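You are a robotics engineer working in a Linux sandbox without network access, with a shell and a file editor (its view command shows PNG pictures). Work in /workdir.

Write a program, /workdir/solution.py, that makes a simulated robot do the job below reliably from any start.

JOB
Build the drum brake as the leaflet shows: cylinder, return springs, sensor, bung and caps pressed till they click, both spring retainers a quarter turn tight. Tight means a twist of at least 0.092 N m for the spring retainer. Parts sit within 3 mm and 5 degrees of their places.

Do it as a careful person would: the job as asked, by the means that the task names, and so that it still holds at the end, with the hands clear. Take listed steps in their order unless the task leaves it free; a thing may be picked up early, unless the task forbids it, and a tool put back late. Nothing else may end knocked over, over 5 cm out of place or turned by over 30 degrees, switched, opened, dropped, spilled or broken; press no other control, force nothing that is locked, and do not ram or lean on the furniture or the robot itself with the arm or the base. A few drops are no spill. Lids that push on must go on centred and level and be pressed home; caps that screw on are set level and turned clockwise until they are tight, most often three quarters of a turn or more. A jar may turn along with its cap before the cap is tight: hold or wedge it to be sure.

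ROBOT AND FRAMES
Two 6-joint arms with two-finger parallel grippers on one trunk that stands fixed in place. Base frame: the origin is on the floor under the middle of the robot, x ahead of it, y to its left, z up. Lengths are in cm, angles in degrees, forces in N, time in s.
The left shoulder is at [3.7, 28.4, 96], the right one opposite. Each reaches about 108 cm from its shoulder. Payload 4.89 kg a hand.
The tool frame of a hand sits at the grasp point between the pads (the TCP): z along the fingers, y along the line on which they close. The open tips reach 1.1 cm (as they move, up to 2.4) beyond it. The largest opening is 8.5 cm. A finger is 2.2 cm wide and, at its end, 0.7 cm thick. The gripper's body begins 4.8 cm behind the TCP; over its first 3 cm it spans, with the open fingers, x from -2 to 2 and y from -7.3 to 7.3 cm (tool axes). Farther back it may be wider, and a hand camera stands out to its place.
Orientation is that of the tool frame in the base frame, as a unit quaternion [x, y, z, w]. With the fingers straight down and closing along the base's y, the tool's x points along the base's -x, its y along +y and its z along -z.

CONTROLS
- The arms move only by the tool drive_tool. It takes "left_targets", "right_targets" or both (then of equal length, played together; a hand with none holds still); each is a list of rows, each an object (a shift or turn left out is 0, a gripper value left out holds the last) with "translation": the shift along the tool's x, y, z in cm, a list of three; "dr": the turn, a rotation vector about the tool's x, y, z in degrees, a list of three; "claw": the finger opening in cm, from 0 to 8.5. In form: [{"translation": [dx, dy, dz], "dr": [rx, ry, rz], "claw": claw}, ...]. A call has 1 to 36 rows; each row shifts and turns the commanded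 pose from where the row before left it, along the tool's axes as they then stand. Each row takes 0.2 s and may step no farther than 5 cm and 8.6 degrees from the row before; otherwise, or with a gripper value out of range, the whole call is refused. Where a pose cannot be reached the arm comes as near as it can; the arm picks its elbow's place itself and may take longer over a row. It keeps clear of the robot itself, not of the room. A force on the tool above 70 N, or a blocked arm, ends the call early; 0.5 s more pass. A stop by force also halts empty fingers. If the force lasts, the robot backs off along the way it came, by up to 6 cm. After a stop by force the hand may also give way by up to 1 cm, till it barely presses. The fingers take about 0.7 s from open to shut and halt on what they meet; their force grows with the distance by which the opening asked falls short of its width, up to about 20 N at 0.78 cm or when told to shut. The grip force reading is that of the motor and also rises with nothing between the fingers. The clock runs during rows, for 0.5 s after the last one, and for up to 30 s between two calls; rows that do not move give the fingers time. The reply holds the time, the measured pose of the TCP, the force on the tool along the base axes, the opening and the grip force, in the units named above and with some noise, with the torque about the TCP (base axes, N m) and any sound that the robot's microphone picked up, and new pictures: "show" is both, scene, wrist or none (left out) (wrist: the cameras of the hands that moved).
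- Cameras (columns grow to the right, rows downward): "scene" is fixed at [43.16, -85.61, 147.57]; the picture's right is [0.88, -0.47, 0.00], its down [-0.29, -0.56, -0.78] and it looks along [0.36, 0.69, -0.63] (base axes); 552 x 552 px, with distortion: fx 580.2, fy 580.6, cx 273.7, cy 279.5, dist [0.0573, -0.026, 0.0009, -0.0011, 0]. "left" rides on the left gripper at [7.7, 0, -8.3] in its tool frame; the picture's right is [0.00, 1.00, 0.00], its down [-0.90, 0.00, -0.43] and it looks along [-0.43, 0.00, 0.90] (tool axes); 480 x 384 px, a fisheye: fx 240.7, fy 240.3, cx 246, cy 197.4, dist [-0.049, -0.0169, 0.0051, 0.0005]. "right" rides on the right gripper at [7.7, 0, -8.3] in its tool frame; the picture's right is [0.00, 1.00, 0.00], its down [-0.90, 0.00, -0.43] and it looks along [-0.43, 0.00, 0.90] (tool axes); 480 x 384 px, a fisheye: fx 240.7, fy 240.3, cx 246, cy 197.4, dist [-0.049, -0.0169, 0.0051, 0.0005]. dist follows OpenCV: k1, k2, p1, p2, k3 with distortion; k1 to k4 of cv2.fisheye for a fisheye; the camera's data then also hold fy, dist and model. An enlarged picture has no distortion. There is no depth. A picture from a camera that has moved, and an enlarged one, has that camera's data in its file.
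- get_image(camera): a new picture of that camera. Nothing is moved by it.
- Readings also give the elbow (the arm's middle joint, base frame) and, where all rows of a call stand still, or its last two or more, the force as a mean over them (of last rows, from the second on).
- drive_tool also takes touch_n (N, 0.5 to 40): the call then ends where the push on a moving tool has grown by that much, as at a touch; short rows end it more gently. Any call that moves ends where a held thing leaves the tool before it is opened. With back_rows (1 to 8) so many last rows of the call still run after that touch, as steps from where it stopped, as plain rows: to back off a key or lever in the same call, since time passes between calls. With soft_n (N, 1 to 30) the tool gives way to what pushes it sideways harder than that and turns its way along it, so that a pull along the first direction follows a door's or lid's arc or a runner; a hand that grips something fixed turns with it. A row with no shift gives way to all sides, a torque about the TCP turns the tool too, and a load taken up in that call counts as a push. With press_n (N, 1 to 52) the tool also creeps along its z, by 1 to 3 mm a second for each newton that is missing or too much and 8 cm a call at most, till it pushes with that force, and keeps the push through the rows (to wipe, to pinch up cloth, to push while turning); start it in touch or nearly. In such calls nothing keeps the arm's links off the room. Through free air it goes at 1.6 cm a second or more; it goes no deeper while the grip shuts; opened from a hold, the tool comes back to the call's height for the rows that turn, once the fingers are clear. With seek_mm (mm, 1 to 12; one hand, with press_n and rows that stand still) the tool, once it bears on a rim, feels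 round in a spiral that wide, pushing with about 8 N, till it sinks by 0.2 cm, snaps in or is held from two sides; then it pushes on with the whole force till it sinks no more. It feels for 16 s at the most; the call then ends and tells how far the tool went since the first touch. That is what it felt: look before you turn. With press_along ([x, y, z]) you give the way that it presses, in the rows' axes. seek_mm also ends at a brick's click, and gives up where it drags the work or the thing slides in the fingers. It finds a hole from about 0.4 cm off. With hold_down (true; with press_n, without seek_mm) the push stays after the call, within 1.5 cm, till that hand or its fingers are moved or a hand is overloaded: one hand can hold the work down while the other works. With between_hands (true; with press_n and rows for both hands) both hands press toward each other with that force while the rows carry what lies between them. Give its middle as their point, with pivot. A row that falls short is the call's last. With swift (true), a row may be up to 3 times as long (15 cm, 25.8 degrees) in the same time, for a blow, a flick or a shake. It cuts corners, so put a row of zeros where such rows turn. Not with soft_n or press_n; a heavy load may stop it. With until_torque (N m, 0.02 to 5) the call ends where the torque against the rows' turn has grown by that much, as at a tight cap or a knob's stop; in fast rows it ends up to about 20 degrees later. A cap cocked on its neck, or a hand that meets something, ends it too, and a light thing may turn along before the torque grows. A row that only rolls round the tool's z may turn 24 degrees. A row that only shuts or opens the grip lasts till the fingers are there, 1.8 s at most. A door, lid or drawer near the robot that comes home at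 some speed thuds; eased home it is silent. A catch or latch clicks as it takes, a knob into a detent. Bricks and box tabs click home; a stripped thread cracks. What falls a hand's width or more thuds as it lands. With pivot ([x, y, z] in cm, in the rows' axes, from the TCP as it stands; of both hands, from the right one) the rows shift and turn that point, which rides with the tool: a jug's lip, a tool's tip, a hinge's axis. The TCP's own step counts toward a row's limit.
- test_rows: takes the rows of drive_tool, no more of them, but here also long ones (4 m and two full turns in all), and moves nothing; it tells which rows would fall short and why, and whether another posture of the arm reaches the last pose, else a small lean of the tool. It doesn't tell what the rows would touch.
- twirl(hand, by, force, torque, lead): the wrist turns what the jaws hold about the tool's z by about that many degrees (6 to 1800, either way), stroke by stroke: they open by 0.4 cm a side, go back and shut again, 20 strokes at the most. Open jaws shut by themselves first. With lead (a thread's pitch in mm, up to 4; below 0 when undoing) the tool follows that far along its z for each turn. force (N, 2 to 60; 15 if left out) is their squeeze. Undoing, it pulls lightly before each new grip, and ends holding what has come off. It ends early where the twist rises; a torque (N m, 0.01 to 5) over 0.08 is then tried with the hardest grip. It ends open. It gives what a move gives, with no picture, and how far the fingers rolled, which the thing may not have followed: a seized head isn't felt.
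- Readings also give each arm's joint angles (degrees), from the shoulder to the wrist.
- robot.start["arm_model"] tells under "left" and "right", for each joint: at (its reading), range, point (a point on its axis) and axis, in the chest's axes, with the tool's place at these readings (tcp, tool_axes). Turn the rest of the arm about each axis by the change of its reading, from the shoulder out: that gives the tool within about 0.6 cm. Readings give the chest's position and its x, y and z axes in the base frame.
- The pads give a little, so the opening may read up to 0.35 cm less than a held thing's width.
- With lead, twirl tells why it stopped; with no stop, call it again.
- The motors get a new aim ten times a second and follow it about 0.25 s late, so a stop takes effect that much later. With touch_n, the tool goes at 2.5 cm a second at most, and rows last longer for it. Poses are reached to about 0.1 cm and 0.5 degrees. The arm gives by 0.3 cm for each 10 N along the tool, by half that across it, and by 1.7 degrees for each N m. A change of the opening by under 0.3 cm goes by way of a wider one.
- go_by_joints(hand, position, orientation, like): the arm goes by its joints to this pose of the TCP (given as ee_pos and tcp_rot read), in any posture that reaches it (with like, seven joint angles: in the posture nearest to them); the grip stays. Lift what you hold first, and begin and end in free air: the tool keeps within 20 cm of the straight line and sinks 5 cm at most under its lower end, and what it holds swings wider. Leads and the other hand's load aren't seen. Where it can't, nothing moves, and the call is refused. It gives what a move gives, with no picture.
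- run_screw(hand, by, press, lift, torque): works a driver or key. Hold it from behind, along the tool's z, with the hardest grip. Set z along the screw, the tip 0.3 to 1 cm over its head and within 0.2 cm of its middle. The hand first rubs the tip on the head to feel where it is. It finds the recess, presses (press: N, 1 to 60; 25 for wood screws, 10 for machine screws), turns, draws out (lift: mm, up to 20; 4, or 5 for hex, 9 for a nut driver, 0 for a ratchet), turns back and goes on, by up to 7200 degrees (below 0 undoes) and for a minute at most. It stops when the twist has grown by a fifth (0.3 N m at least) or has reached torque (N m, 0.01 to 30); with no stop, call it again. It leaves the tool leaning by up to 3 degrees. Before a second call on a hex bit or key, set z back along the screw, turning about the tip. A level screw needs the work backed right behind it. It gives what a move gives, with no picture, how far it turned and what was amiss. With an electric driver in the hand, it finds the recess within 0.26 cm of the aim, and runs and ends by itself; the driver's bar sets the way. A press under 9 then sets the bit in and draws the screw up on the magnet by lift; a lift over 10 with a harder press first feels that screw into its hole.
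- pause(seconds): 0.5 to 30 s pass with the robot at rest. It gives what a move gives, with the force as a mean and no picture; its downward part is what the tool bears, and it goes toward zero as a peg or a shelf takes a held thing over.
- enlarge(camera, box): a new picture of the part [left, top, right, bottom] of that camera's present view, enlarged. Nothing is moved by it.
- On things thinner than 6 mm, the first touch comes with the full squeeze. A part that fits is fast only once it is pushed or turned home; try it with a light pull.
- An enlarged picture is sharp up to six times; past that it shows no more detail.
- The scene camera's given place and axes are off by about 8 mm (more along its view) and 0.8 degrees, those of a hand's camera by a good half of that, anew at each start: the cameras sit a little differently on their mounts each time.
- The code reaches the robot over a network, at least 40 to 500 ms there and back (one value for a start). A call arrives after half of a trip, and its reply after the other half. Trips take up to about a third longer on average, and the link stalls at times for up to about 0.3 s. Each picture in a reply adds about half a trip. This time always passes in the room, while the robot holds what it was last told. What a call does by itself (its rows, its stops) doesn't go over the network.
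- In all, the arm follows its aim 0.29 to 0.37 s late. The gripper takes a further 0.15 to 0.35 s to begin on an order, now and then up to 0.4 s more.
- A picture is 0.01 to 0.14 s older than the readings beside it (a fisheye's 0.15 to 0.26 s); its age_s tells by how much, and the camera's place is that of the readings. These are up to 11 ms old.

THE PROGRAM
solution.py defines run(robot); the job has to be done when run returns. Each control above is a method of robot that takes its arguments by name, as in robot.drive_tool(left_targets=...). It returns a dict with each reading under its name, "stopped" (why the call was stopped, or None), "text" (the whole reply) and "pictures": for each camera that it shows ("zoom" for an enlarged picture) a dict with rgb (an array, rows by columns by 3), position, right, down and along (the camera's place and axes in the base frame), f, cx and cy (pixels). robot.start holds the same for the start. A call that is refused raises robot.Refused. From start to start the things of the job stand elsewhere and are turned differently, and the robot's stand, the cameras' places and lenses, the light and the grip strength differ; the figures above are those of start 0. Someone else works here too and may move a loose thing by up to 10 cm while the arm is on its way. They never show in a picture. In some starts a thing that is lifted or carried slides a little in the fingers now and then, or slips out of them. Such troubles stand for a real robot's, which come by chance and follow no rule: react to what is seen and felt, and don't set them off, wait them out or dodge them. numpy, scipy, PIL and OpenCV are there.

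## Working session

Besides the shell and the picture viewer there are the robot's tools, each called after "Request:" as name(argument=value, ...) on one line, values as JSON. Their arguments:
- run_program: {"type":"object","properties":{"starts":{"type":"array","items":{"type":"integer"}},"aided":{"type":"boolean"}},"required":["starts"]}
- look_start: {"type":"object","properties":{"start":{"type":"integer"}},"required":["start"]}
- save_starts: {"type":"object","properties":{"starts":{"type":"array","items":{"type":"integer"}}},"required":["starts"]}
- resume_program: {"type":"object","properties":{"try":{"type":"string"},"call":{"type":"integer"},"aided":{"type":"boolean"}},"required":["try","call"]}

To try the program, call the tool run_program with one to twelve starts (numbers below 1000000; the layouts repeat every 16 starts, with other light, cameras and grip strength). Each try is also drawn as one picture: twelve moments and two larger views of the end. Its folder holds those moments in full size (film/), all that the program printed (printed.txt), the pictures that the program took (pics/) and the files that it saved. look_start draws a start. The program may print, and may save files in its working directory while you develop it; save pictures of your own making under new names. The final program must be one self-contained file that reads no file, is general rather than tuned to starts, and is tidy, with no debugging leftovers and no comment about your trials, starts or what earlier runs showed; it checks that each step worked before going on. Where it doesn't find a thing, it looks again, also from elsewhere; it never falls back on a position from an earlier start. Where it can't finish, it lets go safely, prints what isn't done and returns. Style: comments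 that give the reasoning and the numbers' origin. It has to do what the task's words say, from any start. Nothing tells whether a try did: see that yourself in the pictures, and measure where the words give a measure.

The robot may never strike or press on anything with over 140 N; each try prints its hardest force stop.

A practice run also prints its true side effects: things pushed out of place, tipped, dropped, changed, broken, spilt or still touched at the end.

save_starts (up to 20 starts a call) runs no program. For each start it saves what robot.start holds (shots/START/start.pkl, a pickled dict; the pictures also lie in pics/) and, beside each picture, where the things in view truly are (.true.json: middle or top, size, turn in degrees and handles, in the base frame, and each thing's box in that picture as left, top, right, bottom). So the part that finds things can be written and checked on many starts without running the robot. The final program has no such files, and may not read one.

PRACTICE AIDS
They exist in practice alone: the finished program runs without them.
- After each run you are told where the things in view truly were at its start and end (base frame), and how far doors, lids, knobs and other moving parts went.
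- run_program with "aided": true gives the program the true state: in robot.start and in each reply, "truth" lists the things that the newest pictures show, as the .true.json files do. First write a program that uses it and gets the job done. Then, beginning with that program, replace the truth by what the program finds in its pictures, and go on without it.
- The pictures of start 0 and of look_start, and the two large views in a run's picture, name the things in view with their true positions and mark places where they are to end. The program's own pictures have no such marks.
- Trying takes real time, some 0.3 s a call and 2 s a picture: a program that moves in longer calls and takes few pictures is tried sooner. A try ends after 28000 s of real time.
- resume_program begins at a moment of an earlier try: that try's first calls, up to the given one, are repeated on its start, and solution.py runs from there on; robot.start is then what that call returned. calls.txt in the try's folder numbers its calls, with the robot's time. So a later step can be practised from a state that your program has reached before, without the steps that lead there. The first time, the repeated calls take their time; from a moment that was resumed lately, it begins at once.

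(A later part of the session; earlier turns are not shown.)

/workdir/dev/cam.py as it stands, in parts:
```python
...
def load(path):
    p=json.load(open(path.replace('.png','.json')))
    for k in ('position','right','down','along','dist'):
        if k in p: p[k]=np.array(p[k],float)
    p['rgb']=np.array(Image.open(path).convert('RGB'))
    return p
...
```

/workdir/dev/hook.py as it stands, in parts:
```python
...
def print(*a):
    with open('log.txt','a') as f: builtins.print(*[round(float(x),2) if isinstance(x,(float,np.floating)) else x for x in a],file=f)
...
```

```bash
cd /workdir; ls; ./sm 040 170; grep -h tilts runs/040_start*/log.txt | cut -c1-400
```

```text
build
dev
dv
lg
pics
runs
shots
sm
solution.py
src
start0
--- runs/040_start64
 sweep 47
== spring retainer 534 1355.6 pic 163
 T0 [[-123.0]] [-0.05 -0.41 2.86] 1.91 42.6
 Tstop 9 [[147.0]]
 Tend [[147.0]]
 Tstop 1 [[147.0]]
 Tend [[147.0]]
== spring retainer 617 1466.4 pic 169
 T0 [[88.0]] [-0.09 -0.05 2.68] 1.9 43.1
 Tstop 9 [[-2.0]]
 Tend [[-2.0]]
 Tstop 1 [[-2.0]]
 Tend [[-2.0]]
== pivot cap 815 1864.4 pic 203
 pawl 0.65 [ 1.37 0.65 -0.79]
The brake is built.
== END 849 1938.1 cpu 126.15 MB 279
--- runs/040_start68
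== wheel cylinder 140 396.6 pic 65
 ## 181 521.3 3 (right hand): it sank and bears again, or is held from two sides
== bung 279 794.2 pic 93
!! TROUBLE 281 799.6 pic 94 ['pick'] [([ 57.87, 56. , 104.02]), ([ 72.35, -45.62, 82.58])] truly []
bung: it is not where it was seen
== spring retainer 561 1514.1 pic 161
 T0 [[16.0]] [-0.01 -0.01 2.88] 1.92 25.7
 Tstop 10 [[-74.0]]
 Tend [[-74.0]]
 Tstop 1 [[-74.0]]
 Tend [[-74.0]]
== spring retainer 644 1637.6 pic 167
 T0 [[-98.0]] [0.05 0. 2.82] 1.91 25.8
 Tstop 9 [[173.0]]
 Tend [[173.0]]
 Tstop 6 [[173.0]]
 Tend [[173.0]]
== pivot cap 802 1953.7 pic 191
 pawl 0.66 [ 1.95 1.02 -1.18]
The brake is built.
== END 849 2055.6 cpu 125.15 MB 279
--- runs/040_start70
== spring retainer 441 1241.2 pic 135
 T0 [[-104.0]] [-0. -0.08 2.83] 1.98 39.9
 Tstop 15 [[163.0]]
 Tend [[163.0]]
 Tstop 1 [[163.0]]
 Tend [[163.0]]
== spring retainer 521 1369.8 pic 141
 T0 [[-128.0]] [0.02 0.01 2.78] 1.92 39.5
 Tstop 10 [[142.0]]
 Tend [[142.0]]
 Tstop 1 [[142.0]]
 Tend [[142.0]]
== pivot cap 687 1733.1 pic 170
 pawl 0.62 [1.07 0.95 0.39]
The brake is built.
== END 720 1814.2 cpu 107.58 MB 276
--- runs/040_start71
== wheel cylinder 139 402.4 pic 65
 ## 170 500.7 8 (right hand): the held thing left the tool
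!! TROUBLE 170 500.7 pic 71 ['inspect', 'travel', 'move', 'drive'] [([ 57.83, 56.06, 104.02]), ([65.63, 7.01, 87.02])] truly [[62.7, 13.5, 75.2]]
wheel cylinder: it slipped out of the fingers
 ## 209 610.6 snap 3 (left hand): it sank and bears again, or is held from two sides
== piston 215 622.9 pic 83
!! TROUBLE 217 627.8 pic 84 ['pick'] [([65.56, 19.11, 80.89]), ([ 57.72, -56.04, 104.13])] truly [[68.8, 24.8, 75.2], [62.5, 19.0, 75.3]]
piston: it is not where it was seen
== spring retainer 543 1557.5 pic 159
 T0 [[-72.0]] [-0.01 -0.02 2.83] 1.93 23.5
 Tstop 11 [[-163.0]]
 Tend [[-163.0]]
 Tstop 13 [[-163.0]]
 Tend [[-163.0]]
== spring retainer 623 1687.2 pic 165
 T0 [[-73.0]] [-0. -0.05 2.71] 2.01 23.7
 Tstop 19 [[-164.0]]
 Tend [[-164.0]]
 Tstop 1 [[-164.0]]
 Tend [[-164.0]]
== lever 727 1885.5 pic 177
 ## 747 1953.6 3 (right hand): it sank and bears again, or is held from two sides
== pivot cap 775 2017.8 pic 189
 ## 805 2087.8 pop None 8.52 2.41
 pawl 0.63 [0.45 0.2 1.64]
The brake is built.
== END 821 2132.2 cpu 125.03 MB 274
--- runs/040_start73
 sweep 49
 sweep 67
== spring retainer 630 1541.7 pic 200
 T0 [[-171.0]] [ 0.02 -0.05 2.87] 1.95 21.0
 Tstop 16 [[96.0]]
 Tend [[96.0]]
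 Tstop 1 [[96.0]]
 Tend [[96.0]]
== spring retainer 731 1693.1 pic 211
 T0 [[85.0]] [-0.12 -0.04 2.83] 1.91 20.8
 Tstop 13 [[-7.0]]
 Tend [[-7.0]]
 Tstop 13 [[-7.0]]
 Tend [[-7.0]]
== pivot cap 899 2008.3 pic 240
 pawl 0.64 [1.63 0.64 0.31]
The brake is built.
== END 931 2074.3 cpu 148.71 MB 277
--- runs/040_start74
== piston 192 542.0 pic 75
 ## 199 558.6 12 (left hand): the held thing left the tool
!! TROUBLE 199 558.6 pic 76 ['inspect', 'travel', 'move', 'drive'] [([76.19, 42.98, 83.87]), ([ 57.96, -56.04, 103.89])] truly [[89.3, 6.5, 79.1], [77.9, 47.8, 77.1]]
piston: it slipped out of the fingers
== red return spring 391 1062.6 pic 123
 ## 398 1084.0 23 (left hand): the held thing left the tool
!! TROUBLE 398 1084.0 pic 124 ['inspect', 'travel', 'move', 'drive'] [([82.28, 9.7 , 88.91]), ([ 58.04, -55.94, 104.02])] truly [[95.1, 14.3, 74.4]]
red return spring: it slipped out of the fingers
== spring retainer 549 1512.2 pic 160
 T0 [[-112.0]] [ 0.03 -0. 2.76] 1.98 22.5
 Tstop 11 [[159.0]]
 Tend [[159.0]]
 Tstop 5 [[159.0]]
 Tend [[159.0]]
== spring retainer 648 1686.3 pic 171
 T0 [[11.0]] [-0.11 0.01 2.86] 1.95 22.9
 Tstop 15 [[-83.0]]
 Tend [[-83.0]]
 Tstop 1 [[-83.0]]
 Tend [[-83.0]]
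== pivot cap 818 2046.8 pic 200
 ## 826 2071.4 9 (right hand): the held thing left the tool
!! TROUBLE 826 2071.4 pic 201 ['inspect', 'travel', 'move', 'drive'] [([ 57.94, 56.08, 103.79]), ([ 86.43, -16.08, 85.58])] truly [[83.3, -22.7, 74.7], [85.2, -4.4, 81.0]
pivot cap: it slipped out of the fingers
 pawl 0.67 [ 1.36 0.69 -2.29]
The brake is built.
== END 899 2253.9 cpu 136.94 MB 284
--- runs/040_start75
== bung 227 588.1 pic 81
 ## 234 604.8 18 (right hand): the held thing left the tool
!! TROUBLE 234 604.8 pic 82 ['inspect', 'travel', 'move', 'drive'] [([ 58.22, 56.17, 104.05]), ([ 90.73, -42.09, 84.28])] truly []
bung: it slipped out of the fingers
== red return spring 382 967.7 pic 122
!! TROUBLE 389 986.3 pic 123 ['inspect', 'travel', 'move', 'drive'] [([88.07, 12.97, 84.62]), ([ 57.83, -55.98, 103.95])] truly [[87.6, 12.8, 74.5]]
red return spring: it slipped out of the fingers
 ## 391 987.2 1 (left hand): the held thing left the tool
== green return spring 431 1095.8 pic 133
 ## 439 1119.2 18 (left hand): the held thing left the tool
!! TROUBLE 439 1119.2 pic 134 ['inspect', 'travel', 'move', 'drive'] [([87.51, 5.89, 88.62]), ([ 58.09, -56.04, 104.02])] truly [[91.0, 8.7, 74.9]]
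green return spring: it slipped out of the fingers
== spring retainer 525 1327.7 pic 156
 T0 [[-94.0]] [ 0.03 -0.01 2.85] 1.96 29.7
 Tstop 12 [[175.0]]
 Tend [[175.0]]
 Tstop 1 [[174.0]]
 Tend [[174.0]]
== spring retainer 605 1429.3 pic 162
 T0 [[70.0]] [-0.09 0.03 2.79] 1.95 29.6
 Tstop 12 [[-20.0]]
 Tend [[-20.0]]
 Tstop 2 [[-20.0]]
 Tend [[-20.0]]
== pivot cap 773 1750.0 pic 191
 ## 793 1800.5 pop None 8.51 1.5
 ## 800 1811.2 pop None 8.51 1.5
 pawl 0.63 [ 3.82 2.77 -0.92]
!! TROUBLE 814 1834.5 pic 197 [] [([ 58.09, 55.97, 103.83]), ([88.82, -6.3 , 89.2 ])] truly [[85.2, -2.7, 81.1], [85.2, -19.4, 81.0]]
pivot cap: the pawl under it is not flat
 ## 825 1851.3 pop None 8.51 1.46
 pawl 0.61 [ 0.79 0.93 -0.69]
The brake is built.
== END 850 1908.4 cpu 118.82 MB 286
--- runs/040_start76
== spring retainer 491 1297.2 pic 142
 T0 [[71.0]] [0.06 0.04 2.81] 2.0 34.8
 Tstop 10 [[-18.0]]
 Tend [[-19.0]]
 Tstop 3 [[-18.0]]
 Tend [[-18.0]]
== spring retainer 591 1468.2 pic 153
 T0 [[46.0]] [-0.09 -0.04 2.79] 1.91 35.0
 Tstop 10 [[-41.0]]
 Tend [[-47.0]]
 Tstop 1 [[-47.0]]
 Tend [[-48.0]]
== pivot cap 740 1765.2 pic 176
 ## 757 1813.6 pop None 8.51 5.0
== pivot cap 766 1832.6 pic 182
 pawl 0.65 [1.98 0.5 0.08]
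The brake is built.
== END 802 1912.8 cpu 113.41 MB 275
   tilts [('e piston', 4), ('e piston', 5), ('ter pawl', 1)]
   tilts [('e piston', 1), ('e piston', 2), ('ter pawl', 2), ('ivot cap', 1)]
   tilts [('e piston', 4), ('e piston', 30), ('ter pawl', 1)]
   tilts [('e piston', 89), ('e piston', 98), ('ivot cap', 1)]
   tilts [('e piston', 2), ('e piston', 146), ('ter pawl', 1)]
   tilts [('e piston', 4), ('e piston', 63), ('er strut', 180), ('ter pawl', 1)]
   tilts [('e piston', 11), ('e piston', 18), ('ter pawl', 1)]
   tilts [('e piston', 2), ('e piston', 16), ('ter pawl', 1)]
```

```bash
cd /workdir; cat src/k_work.py
```

```text
# ---------------------------------------------------------------------------- handling

ATTEMPTS = 10
PLUMB = unit((-0.12, 0, -1))  # the arm gives in such a way that a push aimed thus bears straight down
GIVE = 0.015  # cm by which the arm gives for each newton across the tool
TIGHT = 0.12  # N m: the 0.092 that are asked for, and twice the noise of a mean of three readings


def steepest(tool):
    """The steepest way along which the pads can slide past the part's sides."""
    return unit(tool.R[2, 1] * tool.R[:, 1] - Z)


def in_hand(arm, views):
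    """The best fit of the held part. The pads square it up and centre it, but it may slide and turn on them."""
    body, pose, (across, closing, ahead) = arm.part.body, arm.part.pose, arm.pose.R.T
    slid = [pose.shifted(x * across + z * ahead) for x, z in ((0, 0.5), (0, 1), (0, -0.5), (0.6, 0), (-0.6, 0), (1.2, 0), (-1.2, 0))]
    swung = [pose.turned(turn(closing, degrees), arm.pose(2 * Z)) for degrees in (6, -6, 15, -15, 30, -30, 55, -55)]
    fit, *others = (Fit(body, guess, views, belief=(guess, arm.pose.R, (0.6, 0.1, 0.6, 20, 20, 5)), most=300)
                    for guess in [pose, *slid, *swung])
    return max([fit, *others], key=lambda one: one.score * min(0.5 + one.seen, 1) + 0.04 * (one is fit))


def shown(arm, degrees):
    """How much of the held part is to be seen from opposite the hand's camera, or so many degrees to one side of that."""
    body, eye = arm.part.body, turn(Z, degrees) @ (-15, 0, -8)
    points = arm.hold(thinned(body.skin, 1000))
    points = points[~arm.hand.body.hides(points, eye, 9)]
    return len(np.unique(((points @ frame(Z, eye))[:, :2] * 4).round(), axis=0))


def seen_from_wrist(arm, view):
    """Where the hand's own camera shows the held part's outline, in cm across its line of sight."""
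    body, pose = arm.part.body, arm.part.pose
    sight = frame(arm.pose.R[:, 1], arm.part.middle - view.eye.p)
    fit = Fit(body, pose, [view], (0.25, 0.1), belief=(pose, sight, (0.5, 0.01, 0.01, 0.1, 2, 0.1)))
    return (fit.pose(thinned(body.skin, 50)) - arm.pose.p) @ sight[:, 0], fit.score


def insert(arm, goal, way):
    """Push the held part this way, and feel for the hole if it bears on a rim; whether it went home."""
    kind = arm.part.kind

    def short():
        return (goal.p - arm.pose.p) @ way

    def note(what):  # DEBUG
        log('  ', what, arm.pose.p - goal.p, arm.force, 'CLICK' * arm.ears.clicked)  # DEBUG

    def caught():
        return kind.clicks and arm.ears.clicked

    def home():  # a catch or a thread begins up to 3 mm above the seat
        return caught() or short() < (0.45 if kind is RETAINER else 0.25)

    def push(force):  # until it sinks no more
        for _ in range(10):
            before, sideways = short(), arm.force - way * (arm.force @ way)
            arm.drive([arm.pose.shifted(GIVE * sideways * (norm(sideways) > 3))], rest=4, **arm.pushing(way, force))
            note(f'p{force}')  # DEBUG
            if caught() or before - short() < 0.08:
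                return

    if not home():
        arm.move(goal, pace=0.2, touch_n=4)
    note('down')  # DEBUG
    for force in (6, 12) if kind.clicks else (6,):  # from about 15 N on, parts slide in the fingers
        if not caught():
            push(force)
    if not home():
        arm.press(way, 10, seek_mm=3)
        note('seek')  # DEBUG
    return home()


def flatten_pawl(arm, goal):
    """The pawl tips toward its tail by 5 degrees, and its cap would catch before it has pressed it flat.

    A cap only catches when it is centred; so it presses the pawl down while it is held to one side on the pin.
    The push is taken off before it goes back, because a cap that catches under load springs off again.
    """
    def entered():  # else it bears on the pin's point
        return arm.pose.p[2] < goal.p[2] + 0.2

    arm.move(goal, pace=0.1, touch_n=2)
    for radius in (0.08, 0.16):
        if not entered():
            circle = [arm.pose.shifted(radius * way) for way in bearing(np.arange(0, 400, 40))]
            arm.drive([*circle, arm.pose], **arm.pushing(-Z, 1.5))
    log('   enter', arm.pose.p - goal.p, arm.force, arm.ears.clicked)  # DEBUG
    centred = arm.pose
    for lift in (0.08, 0.04, 0):
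        if arm.ears.clicked or not entered():
            return
        for way, force, rows in ((-Y, 4.5, 4), (PLUMB, 6, 8), (PLUMB, 1, 8)):
            arm.press(way, force, rows)
            log('   ', force, arm.pose.p - goal.p, arm.force, arm.ears.clicked)  # DEBUG
        arm.move(arm.pose.shifted(lift * Z))
        for _ in range(8):
            if not arm.ears.clicked and arm.pose.p[1] < centred.p[1] + 0.03:
                arm.move(arm.pose.shifted(0.1 * Y), pace=0.05)
        log('   back', arm.pose.p - goal.p, arm.force, arm.ears.clicked)  # DEBUG


def tighten(arm, seat):
    """Turn a retainer to its stop. It draws itself down by 2.7 mm on the way; the last steps are small,
    because the pads ride over its flutes at about 0.17 N m."""
    arm.move(arm.pose.turned(turn(-Z, 72), seat.p), rest=1, **arm.pushing(-Z, 4))
    near, twists = arm.pose, []
    for degrees in range(2, 100, 2):
        arm.move(near.turned(turn(-Z, degrees), seat.p))
        twists.append(arm.torque[2] + np.cross((arm.pose.p - seat.p) / 100, arm.force)[2])
        if sum(twists[-3:]) / 3 > TIGHT - 0.015 * (degrees > 40):
            log('  twist', np.array(twists))  # DEBUG
            return
    log('  twist', np.array(twists))  # DEBUG
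    raise Trouble('it did not get tight')


class Fitter:
    """Brings the parts to their seats, one at a time."""

    def __init__(self, arms):
        self.arms, self.ears, self.eyes = arms, arms[0].ears, Eyes(arms)
        self.bench = self.eyes.bench
        self.last = None  # the part in work, where it was last known to be
        self.tried = []   # the grasps that were tried on it

    def access(self, tool, width, part):
        """How wide the jaws best open to get to this grasp and away from it, and the way there; None if there is none."""
        bench = self.bench
        for space, way in ((bench.relief, steepest(tool)), (bench.hollows(), tool.z)):
            for slack, margin in ((2.0, 0.7), (1.3, 0.5), (0.9, 0.3), (3.5, 0.3), (5, 0.3), (SLACK, 0)):
                opening = min(width + slack, WIDE_OPEN)
                points = tool(hand_at(round(opening, 1)).fingers) - np.outer((0, 0.4, 0.8, 1.5, 2.5, 4), way)[:, None]
                if (space.gap(points, margin).min() > 0.04 and bench.relief.gap(points[-1], 0) > 0
                        and part.body.distance(part.pose.inv(points)).min() > 0.05 + margin / 3):
                    return opening, way
        return None

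    def way_out(self, arm):
        """The shortest level shift that draws the held part from under the brake without meeting anything."""
        bench, part = self.bench, arm.part
        roof = Relief.level(0).plus([(PLATE, bench.brake)] + [(one.body, one.pose) for one in bench.parts if one.seated])
        points = np.vstack([part.pose(thinned(part.body.skin, 500)), arm.pose(thinned(arm.hand.fingers, 300))]) + 0.25 * Z
        # what it costs to brush against each thing; a loose one gives way
        things = [(10, *thing) for thing in bench.fixed] + [(10 if one.seated else 2.5, one.body, one.pose) for one in bench.parts]
        least, best = np.inf, None
        for way in bearing(np.arange(0, 360, 15)):
            brushing = 0
            for length in np.arange(0, 40, 0.25):
                if brushing + length >= least:
                    break
                moved = points + length * way
                brushing += sum(cost for cost, body, at in things if body.distance(at.inv(moved), 0.1).min() < 0.05)
                under, *close = (roof.gap(moved, margin) < -0.2 for margin in (0, 0.2, 0.4, 0.7))
                if not under and brushing + length + sum(close) < least:
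                    least, best = brushing + length + sum(close), length * way
        return best

    def pick(self, part, plan):
        """Take the part up; the arm that holds it."""
        bench, kind = self.bench, part.kind
        self.last = part
        bench.update(remove=part)
        bench.missed.append(part.middle)
        arm, tool, width, gripped = first(
            (choice for choice in plan.pick_ups(part.pose)
             if all(np.greater(choice[1].gap(old), (0.6, 20)).any() for old in self.tried) and self.access(*choice[1:3], part)),
            'no hand can get at it')
        self.tried.append(tool)
        opening, way = self.access(tool, width, part)
        arm.travel(tool.shifted(-4 * way), bench.skyline, claw=opening, rest=2)
        fit = Fit(part.body, part.pose, [arm.look(outline(part.body, part.pose, 0.6))], screens=bench.fixed + bench.things(),
                  belief=(part.pose, np.eye(3), (0.2, 0.2, 0.01, 0.3, 0.3, 3)))
        log('  pre', arm.name, tool.z, arm.opening, gripped.gap(part.pose)[1], fit.score, fit.seen, *kind.offset(fit.pose, part.pose))  # DEBUG
        if fit.seen > 0.2 and (fit.score < 0.35 or not kind.alike(fit.pose, part.pose, 0.25, 5)):
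            raise Trouble('it is not where it was seen')
        for goal in (tool.shifted(-1.2 * way), tool):
            if arm.move(goal, pace=0.5, touch_n=5)['stopped'] and arm.pose.gap(tool)[0] > 0.25:
                raise Trouble('the fingers met something on their way down')
        part.pose = gripped
        arm.take(part, width)
        if kind.alike(part.pose, plan.seat, kind.depth + 0.3, 15) or kind.offset(part.pose, plan.seat)[0] < 0.4:
            lifted = out = arm.pose.shifted((kind.depth + 0.3) * plan.seat.z)  # it sits wrong and has to come out again
        else:
            lifted = arm.pose.shifted(0.25 * Z)
            out = lifted.shifted(self.way_out(arm))
        if arm.move(lifted, out, out.shifted(-2.5 * way), pace=0.5, touch_n=12)['stopped']:
            raise Trouble('it did not come free')
        bench.missed.clear()
        return arm

    def inspect(self, arm):
        """Measure how the part lies in the fingers: the hand's own camera looks between them from one side,
        the other hand's from the other. Gives what the own camera saw, to tell later whether the part has slid."""
        skyline, other, part = self.bench.skyline, arm.other, arm.part
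        other.park(skyline)
        aslant = arm.side * min(5 * part.body.radius, 40)
        if shown(arm, aslant) < 0.4 * shown(arm, 70 * arm.side):
            aslant = 70 * arm.side
        # low over the middle of the plate, whose rim keeps in what slips out there
        station = Pose(self.bench.brake((-4 * arm.side, 0, 10)), turn(Z, -aslant) @ frame(arm.side * X, -Z))
        arm.travel(arm.within_reach(station.shifted(max(2 - arm.headroom(station, skyline), 0) * Z)), skyline)
        post = other.aimed(part.middle, max(18, 2.9 * part.body.radius), sight_line(90 * arm.side, 32), 90 - 90 * arm.side, 0)
        post = post.shifted(max(1.5 - other.headroom(post, skyline), 0) * Z)
        while other.room(post) < 4:
            post = post.advanced(-1)
        other.travel(post, skyline, claw=WIDE_OPEN, rest=2)
        views = [one.look(outline(part.body, part.pose, 1.0)) for one in (arm, other)]
        fit = in_hand(arm, views)
        log('  insp', fit.score, fit.weakest, fit.seen, (arm.pose.inv @ fit.pose)(part.body.centre) - arm.hold(part.body.centre), rotvec(arm.pose.R.T @ fit.pose.R @ arm.hold.R.T), 'w', arm.opening)  # DEBUG
        if fit.score > 0.35:
            part.pose = right_way_round(part.kind, fit.pose, views)
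            arm.hold = arm.pose.inv @ part.pose
        seen = seen_from_wrist(arm, views[0])
        other.park(skyline)
        if fit.score <= 0.35:
            raise Trouble('it could not be made out in the fingers')
        return seen

    def hand_over(self, giver, meeting, grasp, width):
        taker, part, skyline = giver.other, giver.part, self.bench.skyline
        giver.travel(meeting, skyline)
        tool = part.pose @ grasp
        taker.travel(tool.advanced(-AWAY), skyline, claw=min(width + 1.6, WIDE_OPEN))
        try:
            for goal in (tool.advanced(-2.5), tool):
                if taker.move(goal, pace=0.5, touch_n=6)['stopped']:
                    raise Trouble('the hands met while passing it over')
            taker.take(part, width)
            giver, taker = taker, giver
        finally:  # the hand that is left without the part draws back
            taker.let_go(max(width, float(taker.opening)) + 1.6 * bool(taker.part))
            taker.move(taker.pose.advanced(-AWAY), pace=2)
        return giver

    def set_down(self, arm, tool):
        part = arm.part
        arm.travel(tool.shifted(2 * Z), self.bench.skyline)
        arm.move(tool.shifted(-0.05 * Z), pace=0.2, touch_n=3)
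        self.release(arm)
        return self.eyes.find(part.kind, part)

    def release(self, arm):
        width = max(arm.width, float(arm.opening))
        opening, way = self.access(arm.pose, width, arm.part) or (width + SLACK, arm.pose.z)
        arm.let_go(opening)
        arm.move(arm.pose.shifted(-4 * way), pace=0.8)

    @contextlib.contextmanager
    def steadying(self, arm):
        """This hand holds the cylinder down meanwhile: a push of 7 N at the bore would tip it out of its catch."""
        lean = frame(arm.side * X, (0.2, -0.65 * arm.side, -1))
        tool = Pose(self.bench.brake(CYLINDER.seats[0]((CYLINDER.body.high + 0.6) * Z)), lean).advanced(-tip_reach(0))
        arm.travel(tool.advanced(-AWAY).shifted(0.6 * Z), self.bench.skyline, claw=0)
        try:
            if arm.move(tool.shifted(0.6 * Z), pace=0.5, touch_n=5)['stopped']:
                raise Trouble('the hand that was to steady the cylinder met something')
            arm.move(tool, pace=0.15, touch_n=3)
            arm.press(PLUMB, 8)
            arm.press(PLUMB, 25, rows=5, hold_down=True)
            log('  steady', arm.pose.p - tool.p, arm.force)  # DEBUG
            yield
        finally:
            arm.move(arm.pose.shifted(-1.8 * PLUMB), pace=0.3)
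            arm.move(tool.advanced(-AWAY).shifted(1.5 * Z), pace=1)

    def bring(self, arm, goal, seat, seen):
        """Whether the part went into its seat and was let go there; if not, it is still held."""
        part = arm.part
        start = goal.shifted((part.kind.depth + 0.35) * seat.z)
        arm.travel(start.shifted(3 * Z), self.bench.skyline, rest=1)
        now = seen_from_wrist(arm, arm.look(outline(part.body, part.pose, 1.0)))
        log('  slid', abs(now[0] - seen[0]).max(), seen[1], now[1])  # DEBUG
        if abs(now[0] - seen[0]).max() > 0.08 + 0.01 * part.body.radius or now[1] < 0.6 * seen[1]:
            return False
        if not arm.move(start, pace=0.5, touch_n=5)['stopped']:
            with self.steadying(arm.other) if part.kind is PISTON else contextlib.nullcontext():
                arm.settle(start, free=seat.z)
                self.ears.clicked = False
                if self.over_pawl(part.kind, seat):
                    flatten_pawl(arm, goal)
                if insert(arm, goal, -seat.z):
                    if part.kind is RETAINER:
                        tighten(arm, seat)
                    self.release(arm)
                    return True
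                arm.move(start, pace=0.5)
        arm.move(start.shifted(3 * Z), pace=0.5)
        return False

    def press_home(self, plan, most):
        """Press on top of a part, harder than the grip on its sides allows; whether that made it click."""
        arm, tool = first(plan.pushes(), 'there is no room to press on it')
        arm.travel(tool.shifted(2 * Z), self.bench.skyline, claw=0)
        self.ears.clicked = False
        arm.move(tool, pace=0.2, touch_n=4)
        for force in range(8, most + 1, 8):
            if not self.ears.clicked:
                arm.press(PLUMB, force, rows=5)
                log('   top', plan.kind.name, force, arm.pose.p - tool.p, self.ears.clicked)  # DEBUG
        arm.move(tool.shifted(3 * Z), pace=1)
        return self.ears.clicked

    def mend(self):
        """If an earlier catch has let go, press on those parts, the nearest first, until it takes again; whether all hold."""
        caught = [part for part in self.bench.parts if part.seated and part.kind.clicks]
        if self.ears.holding < len(caught):
            newest = self.bench.parts[-1] if self.ears.clicked else None
            caught.sort(key=lambda one: (one is newest, norm(one.pose(one.body.skin) - self.ears.popped).min()))
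        for part in 3 * caught:
            if self.ears.holding < len(caught):
                with contextlib.suppress(Trouble):
                    self.press_home(Plan(part.kind, part.pose, self.arms, self.bench), 16)
        return self.ears.holding >= len(caught)

    def over_pawl(self, kind, seat):
        return kind is CAP and seat.p[1] > self.bench.brake.p[1]

    def pawl_tilt(self):
        """By how many degrees the fitted pawl is seen to be turned from its seat."""
        bench, seat = self.bench, self.bench.brake @ PAWL.seats[0]
        screens = [thing for thing in bench.fixed + bench.things() if thing[0] is not PAWL.body] + [(CAP.body, self.last.pose)]
        fit = Fit(PAWL.body, seat, self.eyes.views_of(Part(PAWL, seat, 0), 1.0), (0.5, 0.25, 0.12, 0.08), screens)
        log('  pawl', fit.score, rotvec(seat.R.T @ fit.pose.R))  # DEBUG
        return fit.pose.gap(seat)[1]

    def check(self, kind, seat):
        """Look at the seat from two sides. The pawl tips until its cap holds it down; the narrow lever's roll is hard to see."""
        views = self.eyes.views_of(Part(kind, seat, 0), 1.0)
        part = max((self.bench.judged(kind, seat.advanced(out), views, reaches=(0.5, 0.25, 0.12, 0.08))
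                    for out in (0, 0.4, 0.8)), key=lambda one: one.score - 0.2 * kind.offset(one.pose, seat)[0])
        log('  check', part.score, (part.middle - seat(kind.body.centre)) @ seat.R, rotvec(seat.R.T @ kind.like(part.pose, seat).R))  # DEBUG
        if part.score < 0.3 or not kind.alike(right_way_round(kind, part.pose, views), seat, 0.28, 15 if kind is LEVER else 8):
            raise Trouble('it does not sit right')
        if kind.clicks and not self.ears.clicked:
            raise Trouble('its catch let go again')
        part.seated = True
        self.bench.update(add=part)

    def attempt(self, plan, fussy):
        kind, seat = plan.kind, plan.seat
        known = [] if self.last else self.bench.loose(kind)
        arm = self.pick(min(known, key=lambda part: norm(part.middle - seat.p), default=None)
                        or self.eyes.find(kind, self.last), plan)
        for _ in range(8):
            seen = self.inspect(arm)
            step, where = plan.next_step(arm, arm.width)
            log('  step', step)  # DEBUG
            if step == 'hand over':
                arm = self.hand_over(arm, *where)
            elif step == 'set down':
                arm = self.pick(self.set_down(arm, where), plan)
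            elif self.bring(arm, where, seat, seen):
                self.tried.clear()
                if kind.clicks and not self.ears.clicked and not self.press_home(plan, 40):
                    raise Trouble('it did not click')
                if fussy and self.over_pawl(kind, seat) and self.pawl_tilt() > 4:  # 5 are allowed; 1 is for the fit's error
                    raise Trouble('the pawl under it is not flat')
                return self.check(kind, seat)
        raise Trouble('it would not go in')

    def free_hands(self):
        """After a trouble: what rests on something is let go there, what hangs in the air is laid on the bench."""
        bench = self.bench
        for arm in sorted(self.arms, key=lambda one: not one.part):
            part = arm.part
            if part and arm.opening < 0.15:
                arm.let_go(0)
            elif part:
                if bench.relief.gap(part.pose(part.body.skin), 0) > 0.8:
                    tools = stacked([Pose(p, DOWN) for p in bench.brake(lattice(range(-56, 57, 2), range(-12, 13, 2), [BENCH + 2.6]))])
                    crowd = sum(bench.relief.height(tools.p, margin) > bench.level + 0.1 for margin in (2, 4, 7))
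                    tool = tools[(crowd + arm.strain(tools, bench.skyline) + norm(tools.p - arm.pose.p) / 100).argmin()]
                    arm.travel(tool.shifted((3 + 2 * part.body.radius) * Z), bench.skyline)
                    arm.move(tool, pace=0.4, touch_n=4)
                self.release(arm)
                continue
            if arm.headroom(arm.pose, bench.skyline) < 0:
                arm.move(arm.pose.advanced(-4), pace=0.8)

    def fit(self, kind, seat):
        plan = Plan(kind, seat, self.arms, self.bench)
        self.last, self.tried, self.ears.clicked = None, [], False
        for attempt in range(ATTEMPTS):
            try:
                if self.last:
                    self.free_hands()
                    self.mend()
                return self.attempt(plan, fussy=attempt < ATTEMPTS // 2)
            except Trouble as trouble:
                print(f'{kind.name}: {trouble}')
        raise Trouble(f'the {kind.name} could not be fitted')


def withdraw(arm):
    """Lower what the hand still holds until it rests, let go, and get clear of the work."""
    with contextlib.suppress(Trouble):
        if arm.part:
            arm.move(arm.pose.shifted(-30 * Z), pace=0.5, touch_n=4)
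    if arm.part:
        arm.let_go(arm.opening + SLACK)
    arm.park(Relief.level(WORK_HEIGHT + 15))


def run(robot):
    ears = Ears()
    arms = [Arm(robot, 'left', ears), Arm(robot, 'right', ears)]
    arms[0].other, arms[1].other = arms[1], arms[0]
    to_do = [(kind, seat) for kind in KINDS for seat in kind.seats]
    try:
        fitter = Fitter(arms)
        fitter.eyes.take_stock()
        while to_do:
            kind, seat = to_do[0]
            fitter.fit(kind, fitter.bench.brake @ seat)
            to_do.pop(0)
            all_hold = fitter.mend()
        print('The brake is built.' if all_hold else 'All parts are in place, but a catch has let go and does not take again.')
    except (Trouble, Missing) as trouble:
        print(f'Stopped: {trouble}. Not fitted: {", ".join(kind.name for kind, _ in to_do)}.')
    for arm in arms:
        withdraw(arm)
```

```bash
cd /workdir; cat dev/t_x.py; cat dev/t_build.py; cat build
```

```text
def yaw(seat):
    t=ROBOT.get_image(camera='scene').get('truth');t=t['things'] if isinstance(t,dict) else t
    return [[v for k,v in x.items() if 'turn' in k or 'yaw' in k] for x in t if x['name']=='spring retainer' and norm(np.array(x['centre'])-seat.p)<2]
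def tighten(arm, seat):
    print('  T0',yaw(seat),arm.pose.p-seat.p,arm.opening,ROBOT.last[arm.name+'_gripper_force'])
    arm.move(arm.pose.turned(turn(-Z, 72), seat.p), rest=1, **arm.pushing(-Z, 4))
    rec=[]
    for grip,n in enumerate((24,17)):
        near=arm.pose;done=False
        for i in range(1,n+1):
            g=near.turned(turn(-Z, 2*i), seat.p)
            if grip==0: arm.move(g)
            else: arm.move(arm.pose.turned(turn(-Z,2),seat.p))
            rec.append(np.r_[grip,i,arm.torque[2],np.cross((arm.pose.p - seat.p) / 100, arm.force)[2],arm.force,arm.opening,arm.pose.p-g.p,near.gap(arm.pose)[1]])
            if rec[-1][2]+rec[-1][3]>.16 and not done:
                done=True
                for k in range(3):
                    arm.drive([],rest=1+2*(k==2));rec.append(np.r_[grip,-1,arm.torque[2],np.cross((arm.pose.p - seat.p) / 100, arm.force)[2],arm.force,arm.opening,arm.pose.p-g.p,near.gap(arm.pose)[1]])
                print('  Tstop',i,yaw(seat))
        print('  Tend',yaw(seat))
        if grip==0:
            part=arm.part;arm.let_go(2.8)
            tool=Pose(np.r_[seat.p[:2],arm.pose.p[2]],turn(Z,50)@arm.pose.R);arm.settle(tool);part.pose=seat;arm.take(part,1.95)
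    np.save(f'twist{ROBOT.n}.npy',np.array(rec))
log=print
_run=run
class Stop(BaseException): pass
def run(robot):
  global ROBOT
  try:
    ROBOT=robot=Counted(robot)
    if RESUME: robot.n=RESUME[1]
    _run(robot)
  except Stop: pass
  except Exception: print(traceback.format_exc())
  import resource;print('== END',robot.n,robot.last['time_s'],'cpu',time.process_time(),'MB',resource.getrusage(0).ru_maxrss//1000)
if RESUME:
    def finit(F,A):
        st=pickle.load(open(f'/workdir/runs/{RESUME[0]}/state{RESUME[1]}.pkl','rb'))
        F.arms=A;F.ears=A[0].ears;F.eyes=e=Eyes.__new__(Eyes);e.arms=A
        for a,m,c in zip(A,st['mounts'],st['casts']): a.mount=Pose(*m);a.cast=c
        F.bench=e.bench=Bench(Pose(*st['brake']),Pose(*st['leaflet']));e.bench.parts=[unplain(t) for t in st['parts']];e.bench.update();e.swept=[],[]
    Fitter.__init__=finit;Eyes.take_stock=lambda s:None
_fit=Fitter.fit
def fit(F,kind,seat):
    if any(p.seated and p.kind is kind and norm(p.middle-seat(kind.body.centre))<1 for p in F.bench.parts): return
    TAG[0]=kind.name.replace(' ','')[:7]
    pickle.dump(state(F.eyes),open(f'state{ROBOT.n}.pkl','wb'));print('==',kind.name,ROBOT.n,ROBOT.last.get('time_s'),'pic',_N[0])
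    if kind.name==STOP: raise Stop
    _fit(F,kind,seat)
Fitter.fit=fit
_att=Fitter.attempt
def att(F,plan,**k):
    try: return _att(F,plan,**k)
    except Trouble as t: print('!! TROUBLE',ROBOT.n,ROBOT.last['time_s'],'pic',_N[0],[f.name for f in traceback.extract_tb(t.__traceback__)[2:]],[a.pose.p for a in F.arms],'truly',truly(plan.kind));raise
Fitter.attempt=att
_follow=Eyes.follow
def follow(self,lead):
    p=_follow(self,lead);print('  follow',_N[0]-2,lead.kind.name[:8],lead.score,'->',p.kind.name[:8],p.score,p.middle,p.pose.z[2]);return p
Eyes.follow=follow
_sw=Eyes.sweep
def sw(self,*a): print('  sweep',_N[0]);return _sw(self,*a)
Eyes.sweep=sw
_init=Arm.__init__
def init(self,robot,name,ears):
    if RESUME:
        last=robot.start;robot.start=pickle.load(open(f'/workdir/dev/start{START}.pkl','rb'));_init(self,robot,name,ears);robot.start=last
        if 'time_s' not in robot.last: robot.pause(seconds=.5)
        self.read(robot.last)
    else:
        pickle.dump(dict(robot.start),open(f'/workdir/dev/start{START}.pkl','wb'));_init(self,robot,name,ears)
Arm.__init__=init

def truly(kind):
    if not ROBOT.start.get('truth'): return ''
    t=ROBOT.get_image(camera='scene').get('truth');t=t['things'] if isinstance(t,dict) else t
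    return [x['centre'] for x in t if TN.get(x['name'],x['name'])==kind.name]
_r0=_run
def _run(robot):
    _r0(robot)
    if robot.start.get('truth'):
        t=robot.get_image(camera='scene').get('truth');t=t['things'] if isinstance(t,dict) else t
        print('   tilts',[(x['name'][-8:],x['tilt']) for x in t if x['tilt'] not in(0,90)])
#!/bin/bash
# ./build -> final solution.py ; ./build dev -> logging wrapper
cd /workdir
if [ "$1" = dev ]; then
printf "RESUME=${2:-None};STOP='${3:-none}'\nexec(open('/workdir/dev/hook.py').read())\nexec(open('/workdir/dev/t_build.py').read())\n" > solution.py
else
python - <<'P'
import glob,re
s=''.join(open(f).read() for f in sorted(glob.glob('src/*.py')))
s=''.join(l for l in s.splitlines(True) if not l.rstrip().endswith('# DEBUG'))
s=re.sub(r'\n\n\n+( +\S)',r'\n\n\1',s);s=re.sub(r'\n{4,}','\n\n\n',s)
open('solution.py','w').write(s);compile(s,'s','exec');print(len(s.splitlines()),'lines; longest',max(map(len,s.splitlines())))
P
fi
```

```bash
cd /workdir; python - <<'E'
import numpy as np,glob
np.set_printoptions(precision=2,suppress=True,linewidth=220)
for f in sorted(glob.glob('runs/040_start*/twist*.npy')):
    r=np.load(f)
    print(f)
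    for g in (0,1):
        a=r[(r[:,0]==g)]
        print(' g',g,' '.join(('[%d]' if x[1]<0 else '%d')%round(100*(x[2]+x[3])) for x in a))
        print('    open',' '.join('%.2f'%x for x in a[a[:,1]>0][::3,7]),' |F|',' '.join('%.0f'%np.hypot(*x[4:6]) for x in a[a[:,1]>0][::3]),' Fz',' '.join('%.0f'%x[6] for x in a[a[:,1]>0][::3]),'turned %.0f'%a[-1,-1])
E
```

```text
runs/040_start64/twist611.npy
 g 0 6 10 9 7 11 4 11 12 35 [33] [21] [14] 42 42 41 30 20 22 22 18 16 15 1 3 3 5 10
    open 1.91 1.91 1.91 1.97 1.97 1.97 1.97 1.96  |F| 4 5 3 3 5 4 4 5  Fz 2 2 2 -1 -4 -5 -10 -13 turned 48
 g 1 18 [18] [19] [14] 18 10 10 3 6 8 17 26 36 43 39 33 32 32 31 25
    open 2.00 1.96 1.93 1.93 1.97 2.03  |F| 0 3 3 1 3 3  Fz 0 -1 -2 -4 -2 -4 turned 34
runs/040_start64/twist695.npy
 g 0 9 9 5 4 10 8 10 13 27 [20] [16] [12] 33 42 45 38 37 36 28 25 27 17 19 16 9 7 9
    open 1.90 1.90 1.89 1.93 1.95 1.97 1.97 1.98  |F| 5 4 2 6 6 10 11 10  Fz 2 4 3 -1 -2 -4 -4 -3 turned 48
 g 1 25 [25] [21] [20] 19 19 15 14 8 6 8 11 27 39 43 44 39 26 33 34
    open 1.99 1.99 1.98 1.86 1.96 1.98  |F| 6 3 1 2 1 1  Fz -0 -0 1 1 -1 4 turned 34
runs/040_start68/twist638.npy
 g 0 4 8 4 6 7 5 8 8 12 18 [10] [8] [9] 25 25 20 22 22 16 16 11 15 7 4 2 3 0
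    open 1.92 1.92 1.92 1.92 1.96 1.98 1.98 1.97  |F| 1 2 3 3 3 4 3 4  Fz 2 3 2 -1 -2 -5 -4 -2 turned 48
 g 1 18 [9] [13] [10] 8 7 10 7 4 1 -2 5 14 19 28 28 21 21 16 16
    open 1.98 1.98 1.96 1.87 1.96 2.01  |F| 0 3 1 3 0 3  Fz 2 1 -0 4 0 -1 turned 34
runs/040_start68/twist724.npy
 g 0 7 7 7 9 6 13 8 8 17 [19] [19] [14] 18 14 16 18 6 10 6 5 2 -4 0 7 16 22 22
    open 1.91 1.91 1.91 2.02 2.02 1.94 1.92 1.92  |F| 1 4 1 4 6 6 7 8  Fz 3 5 2 -2 -4 -4 -4 -3 turned 48
 g 1 4 -2 1 7 12 18 [9] [10] [9] 25 23 18 23 19 17 14 11 12 13 7
    open 1.96 1.92 1.92 1.96 2.01 2.01  |F| 0 4 3 1 3 2  Fz 3 0 1 1 -0 1 turned 34
runs/040_start70/twist515.npy
 g 0 2 2 8 0 6 4 6 -2 9 3 10 12 14 14 24 [19] [8] [14] 25 36 29 28 25 24 21 21 22
    open 1.93 1.93 1.93 1.93 1.93 1.93 1.95 2.02  |F| 1 3 2 2 3 3 3 3  Fz 2 3 -0 -6 -9 -12 -12 -9 turned 48
 g 1 35 [32] [35] [32] 32 28 28 22 18 17 18 12 9 5 2 0 7 20 25 34
    open 1.95 1.99 1.99 1.99 1.93 1.93  |F| 1 1 3 1 1 1  Fz 0 -0 0 0 -0 -0 turned 34
runs/040_start70/twist594.npy
 g 0 4 6 8 8 3 12 9 11 7 29 [23] [14] [11] 36 37 30 28 29 21 25 20 18 20 8 9 3 -5
    open 1.92 1.92 1.92 1.92 1.98 1.99 1.99 1.97  |F| 3 4 4 7 9 9 9 12  Fz 2 1 1 -2 -4 -4 -2 -3 turned 48
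 g 1 18 [18] [15] [15] 20 15 9 7 2 1 13 17 27 32 41 33 31 33 29 25
    open 1.99 1.98 1.93 1.93 1.94 2.02  |F| 0 1 1 1 1 0  Fz 0 1 0 -0 -1 -1 turned 33
runs/040_start71/twist617.npy
 g 0 9 7 8 8 10 13 10 9 9 9 22 [16] [11] [14] 26 19 17 15 20 12 11 12 9 7 6 4 1
    open 1.93 1.87 1.92 1.92 1.96 2.02 2.02 2.02  |F| 1 1 4 2 0 0 0 2  Fz 3 3 -0 -3 -2 -3 -5 -3 turned 48
 g 1 12 9 12 9 4 7 4 -2 2 4 15 15 26 [13] [13] [10] 19 16 19 16
    open 2.00 2.00 1.94 1.93 1.93 1.97  |F| 2 1 1 1 3 1  Fz -0 0 0 -0 2 -0 turned 34
runs/040_start71/twist697.npy
 g 0 3 8 8 7 7 4 3 3 -1 -2 9 11 9 7 11 10 9 10 20 [15] [12] [10] 23 21 14 13 13
    open 2.01 2.01 1.94 1.93 1.93 1.93 1.93 1.97  |F| 4 3 5 4 5 6 8 2  Fz 3 1 1 -2 -3 -3 -7 -7 turned 48
 g 1 16 [2] [2] [3] 18 22 16 21 21 12 14 13 9 6 5 7 -2 3 -8 1
    open 1.92 1.96 2.00 2.00 1.94 1.90  |F| 0 3 3 1 2 1  Fz 0 1 0 -0 -1 2 turned 34
runs/040_start73/twist725.npy
 g 0 4 4 0 5 5 6 9 3 10 16 13 13 13 9 13 20 [17] [10] [10] 15 16 15 15 12 8 11 5
    open 1.90 1.90 1.90 1.90 1.90 1.96 2.00 2.00  |F| 2 0 1 0 3 2 4 2  Fz 3 3 1 -5 -13 -11 -4 4 turned 48
 g 1 19 [17] [14] [14] 15 15 13 14 11 1 9 8 5 2 -3 0 10 15 19 24
    open 1.95 2.02 2.02 1.93 1.94 1.94  |F| 5 1 4 4 3 0  Fz -1 0 1 1 0 0 turned 33
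runs/040_start73/twist806.npy
 g 0 3 3 5 6 8 8 4 11 10 9 10 13 23 [17] [16] [14] 21 20 17 17 16 14 13 7 10 8 7
    open 1.91 1.87 1.87 1.92 1.92 1.93 2.00 2.00  |F| 0 1 0 2 4 5 5 6  Fz 2 4 -0 -3 -4 -6 -3 2 turned 48
 g 1 15 9 12 8 10 6 4 4 3 -1 7 10 19 [12] [10] [7] 22 24 16 19
    open 2.00 2.00 1.99 1.91 1.91 1.97  |F| 1 1 1 0 0 1  Fz 0 1 0 -0 -0 0 turned 34
runs/040_start74/twist642.npy
 g 0 3 6 4 15 7 6 10 5 7 14 17 [13] [11] [10] 12 10 8 7 3 2 4 -2 7 8 17 26 20
    open 1.98 1.98 1.98 1.98 1.98 1.96 1.94 1.91  |F| 3 2 3 1 3 1 4 3  Fz 3 3 1 -5 -6 -6 -1 3 turned 48
 g 1 8 2 8 12 17 [10] [6] [8] 23 25 21 22 18 15 16 17 10 15 8 4
    open 1.93 1.88 1.98 2.01 2.01 2.01  |F| 1 0 1 0 0 0  Fz -0 0 1 -1 -0 -0 turned 34
runs/040_start74/twist724.npy
 g 0 -1 2 1 3 7 8 9 8 5 10 10 13 9 13 21 [12] [12] [16] 19 22 18 16 15 15 12 9 10
    open 1.90 1.90 1.90 1.89 1.89 1.95 1.99 1.99  |F| 1 3 1 0 3 4 3 1  Fz 2 0 -2 -5 -8 -8 -4 -0 turned 48
 g 1 18 [16] [15] [13] 21 15 15 12 12 7 8 3 5 2 0 5 12 15 21 25
    open 1.96 2.00 2.00 1.93 1.93 1.93  |F| 1 1 1 1 1 1  Fz -0 -0 0 0 0 0 turned 34
runs/040_start75/twist599.npy
 g 0 3 0 2 8 10 5 10 12 9 11 12 25 [12] [11] [15] 25 23 22 19 14 12 11 14 7 6 5 -1
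    open 1.96 1.96 1.90 1.93 1.96 1.96 2.00 2.00  |F| 1 1 4 4 4 5 10 7  Fz 4 2 2 -1 -4 -5 -5 -3 turned 48
 g 1 17 [17] [17] [17] 12 14 10 8 9 2 -2 0 7 12 18 21 31 24 19 20
    open 2.01 2.01 1.96 1.93 1.93 1.98  |F| 0 0 0 1 1 0  Fz -0 0 4 1 1 0 turned 34
runs/040_start75/twist681.npy
 g 0 8 5 5 9 10 5 8 11 9 7 11 23 [19] [13] [13] 26 25 21 16 16 17 11 12 9 9 5 4
    open 1.95 1.89 1.94 1.94 1.97 1.97 2.00 2.00  |F| 1 2 4 3 4 2 5 4  Fz 3 4 2 -4 -6 -8 -6 -3 turned 48
 g 1 14 17 [11] [14] [13] 8 11 8 13 6 0 -2 6 12 16 23 26 22 24 17
    open 2.02 2.02 1.99 1.92 1.92 1.96  |F| 1 0 1 1 0 0  Fz 0 0 -0 -1 -0 0 turned 34
runs/040_start76/twist585.npy
 g 0 9 7 6 10 12 9 11 9 11 18 [17] [5] [9] 17 15 11 10 8 7 0 2 4 15 25 30 33 25
    open 2.00 2.00 2.00 2.00 2.00 1.95 1.91 1.92  |F| 2 2 0 2 5 2 3 3  Fz 5 4 2 1 -4 -8 -7 -5 turned 48
 g 1 4 14 20 [16] [16] [16] 25 34 33 30 27 24 24 16 19 17 12 12 8 4
    open 1.91 1.91 1.96 1.97 1.97 1.94  |F| 3 4 4 3 3 5  Fz -1 0 -1 1 0 -0 turned 34
runs/040_start76/twist666.npy
 g 0 8 3 8 5 -1 4 11 10 10 17 [11] [8] [10] 14 10 13 24 30 32 26 26 24 24 24 18 13 13
    open 1.91 1.91 1.91 1.87 1.87 1.96 1.99 1.99  |F| 3 5 1 4 5 6 9 5  Fz 2 1 1 -4 -7 -10 -12 -9 turned 48
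 g 1 31 [30] [27] [29] 28 25 18 22 15 13 17 9 6 8 4 8 12 22 28 35
    open 1.94 2.02 2.02 1.97 1.90 1.90  |F| 1 3 5 1 5 3  Fz 2 1 0 -0 1 -2 turned 33
```

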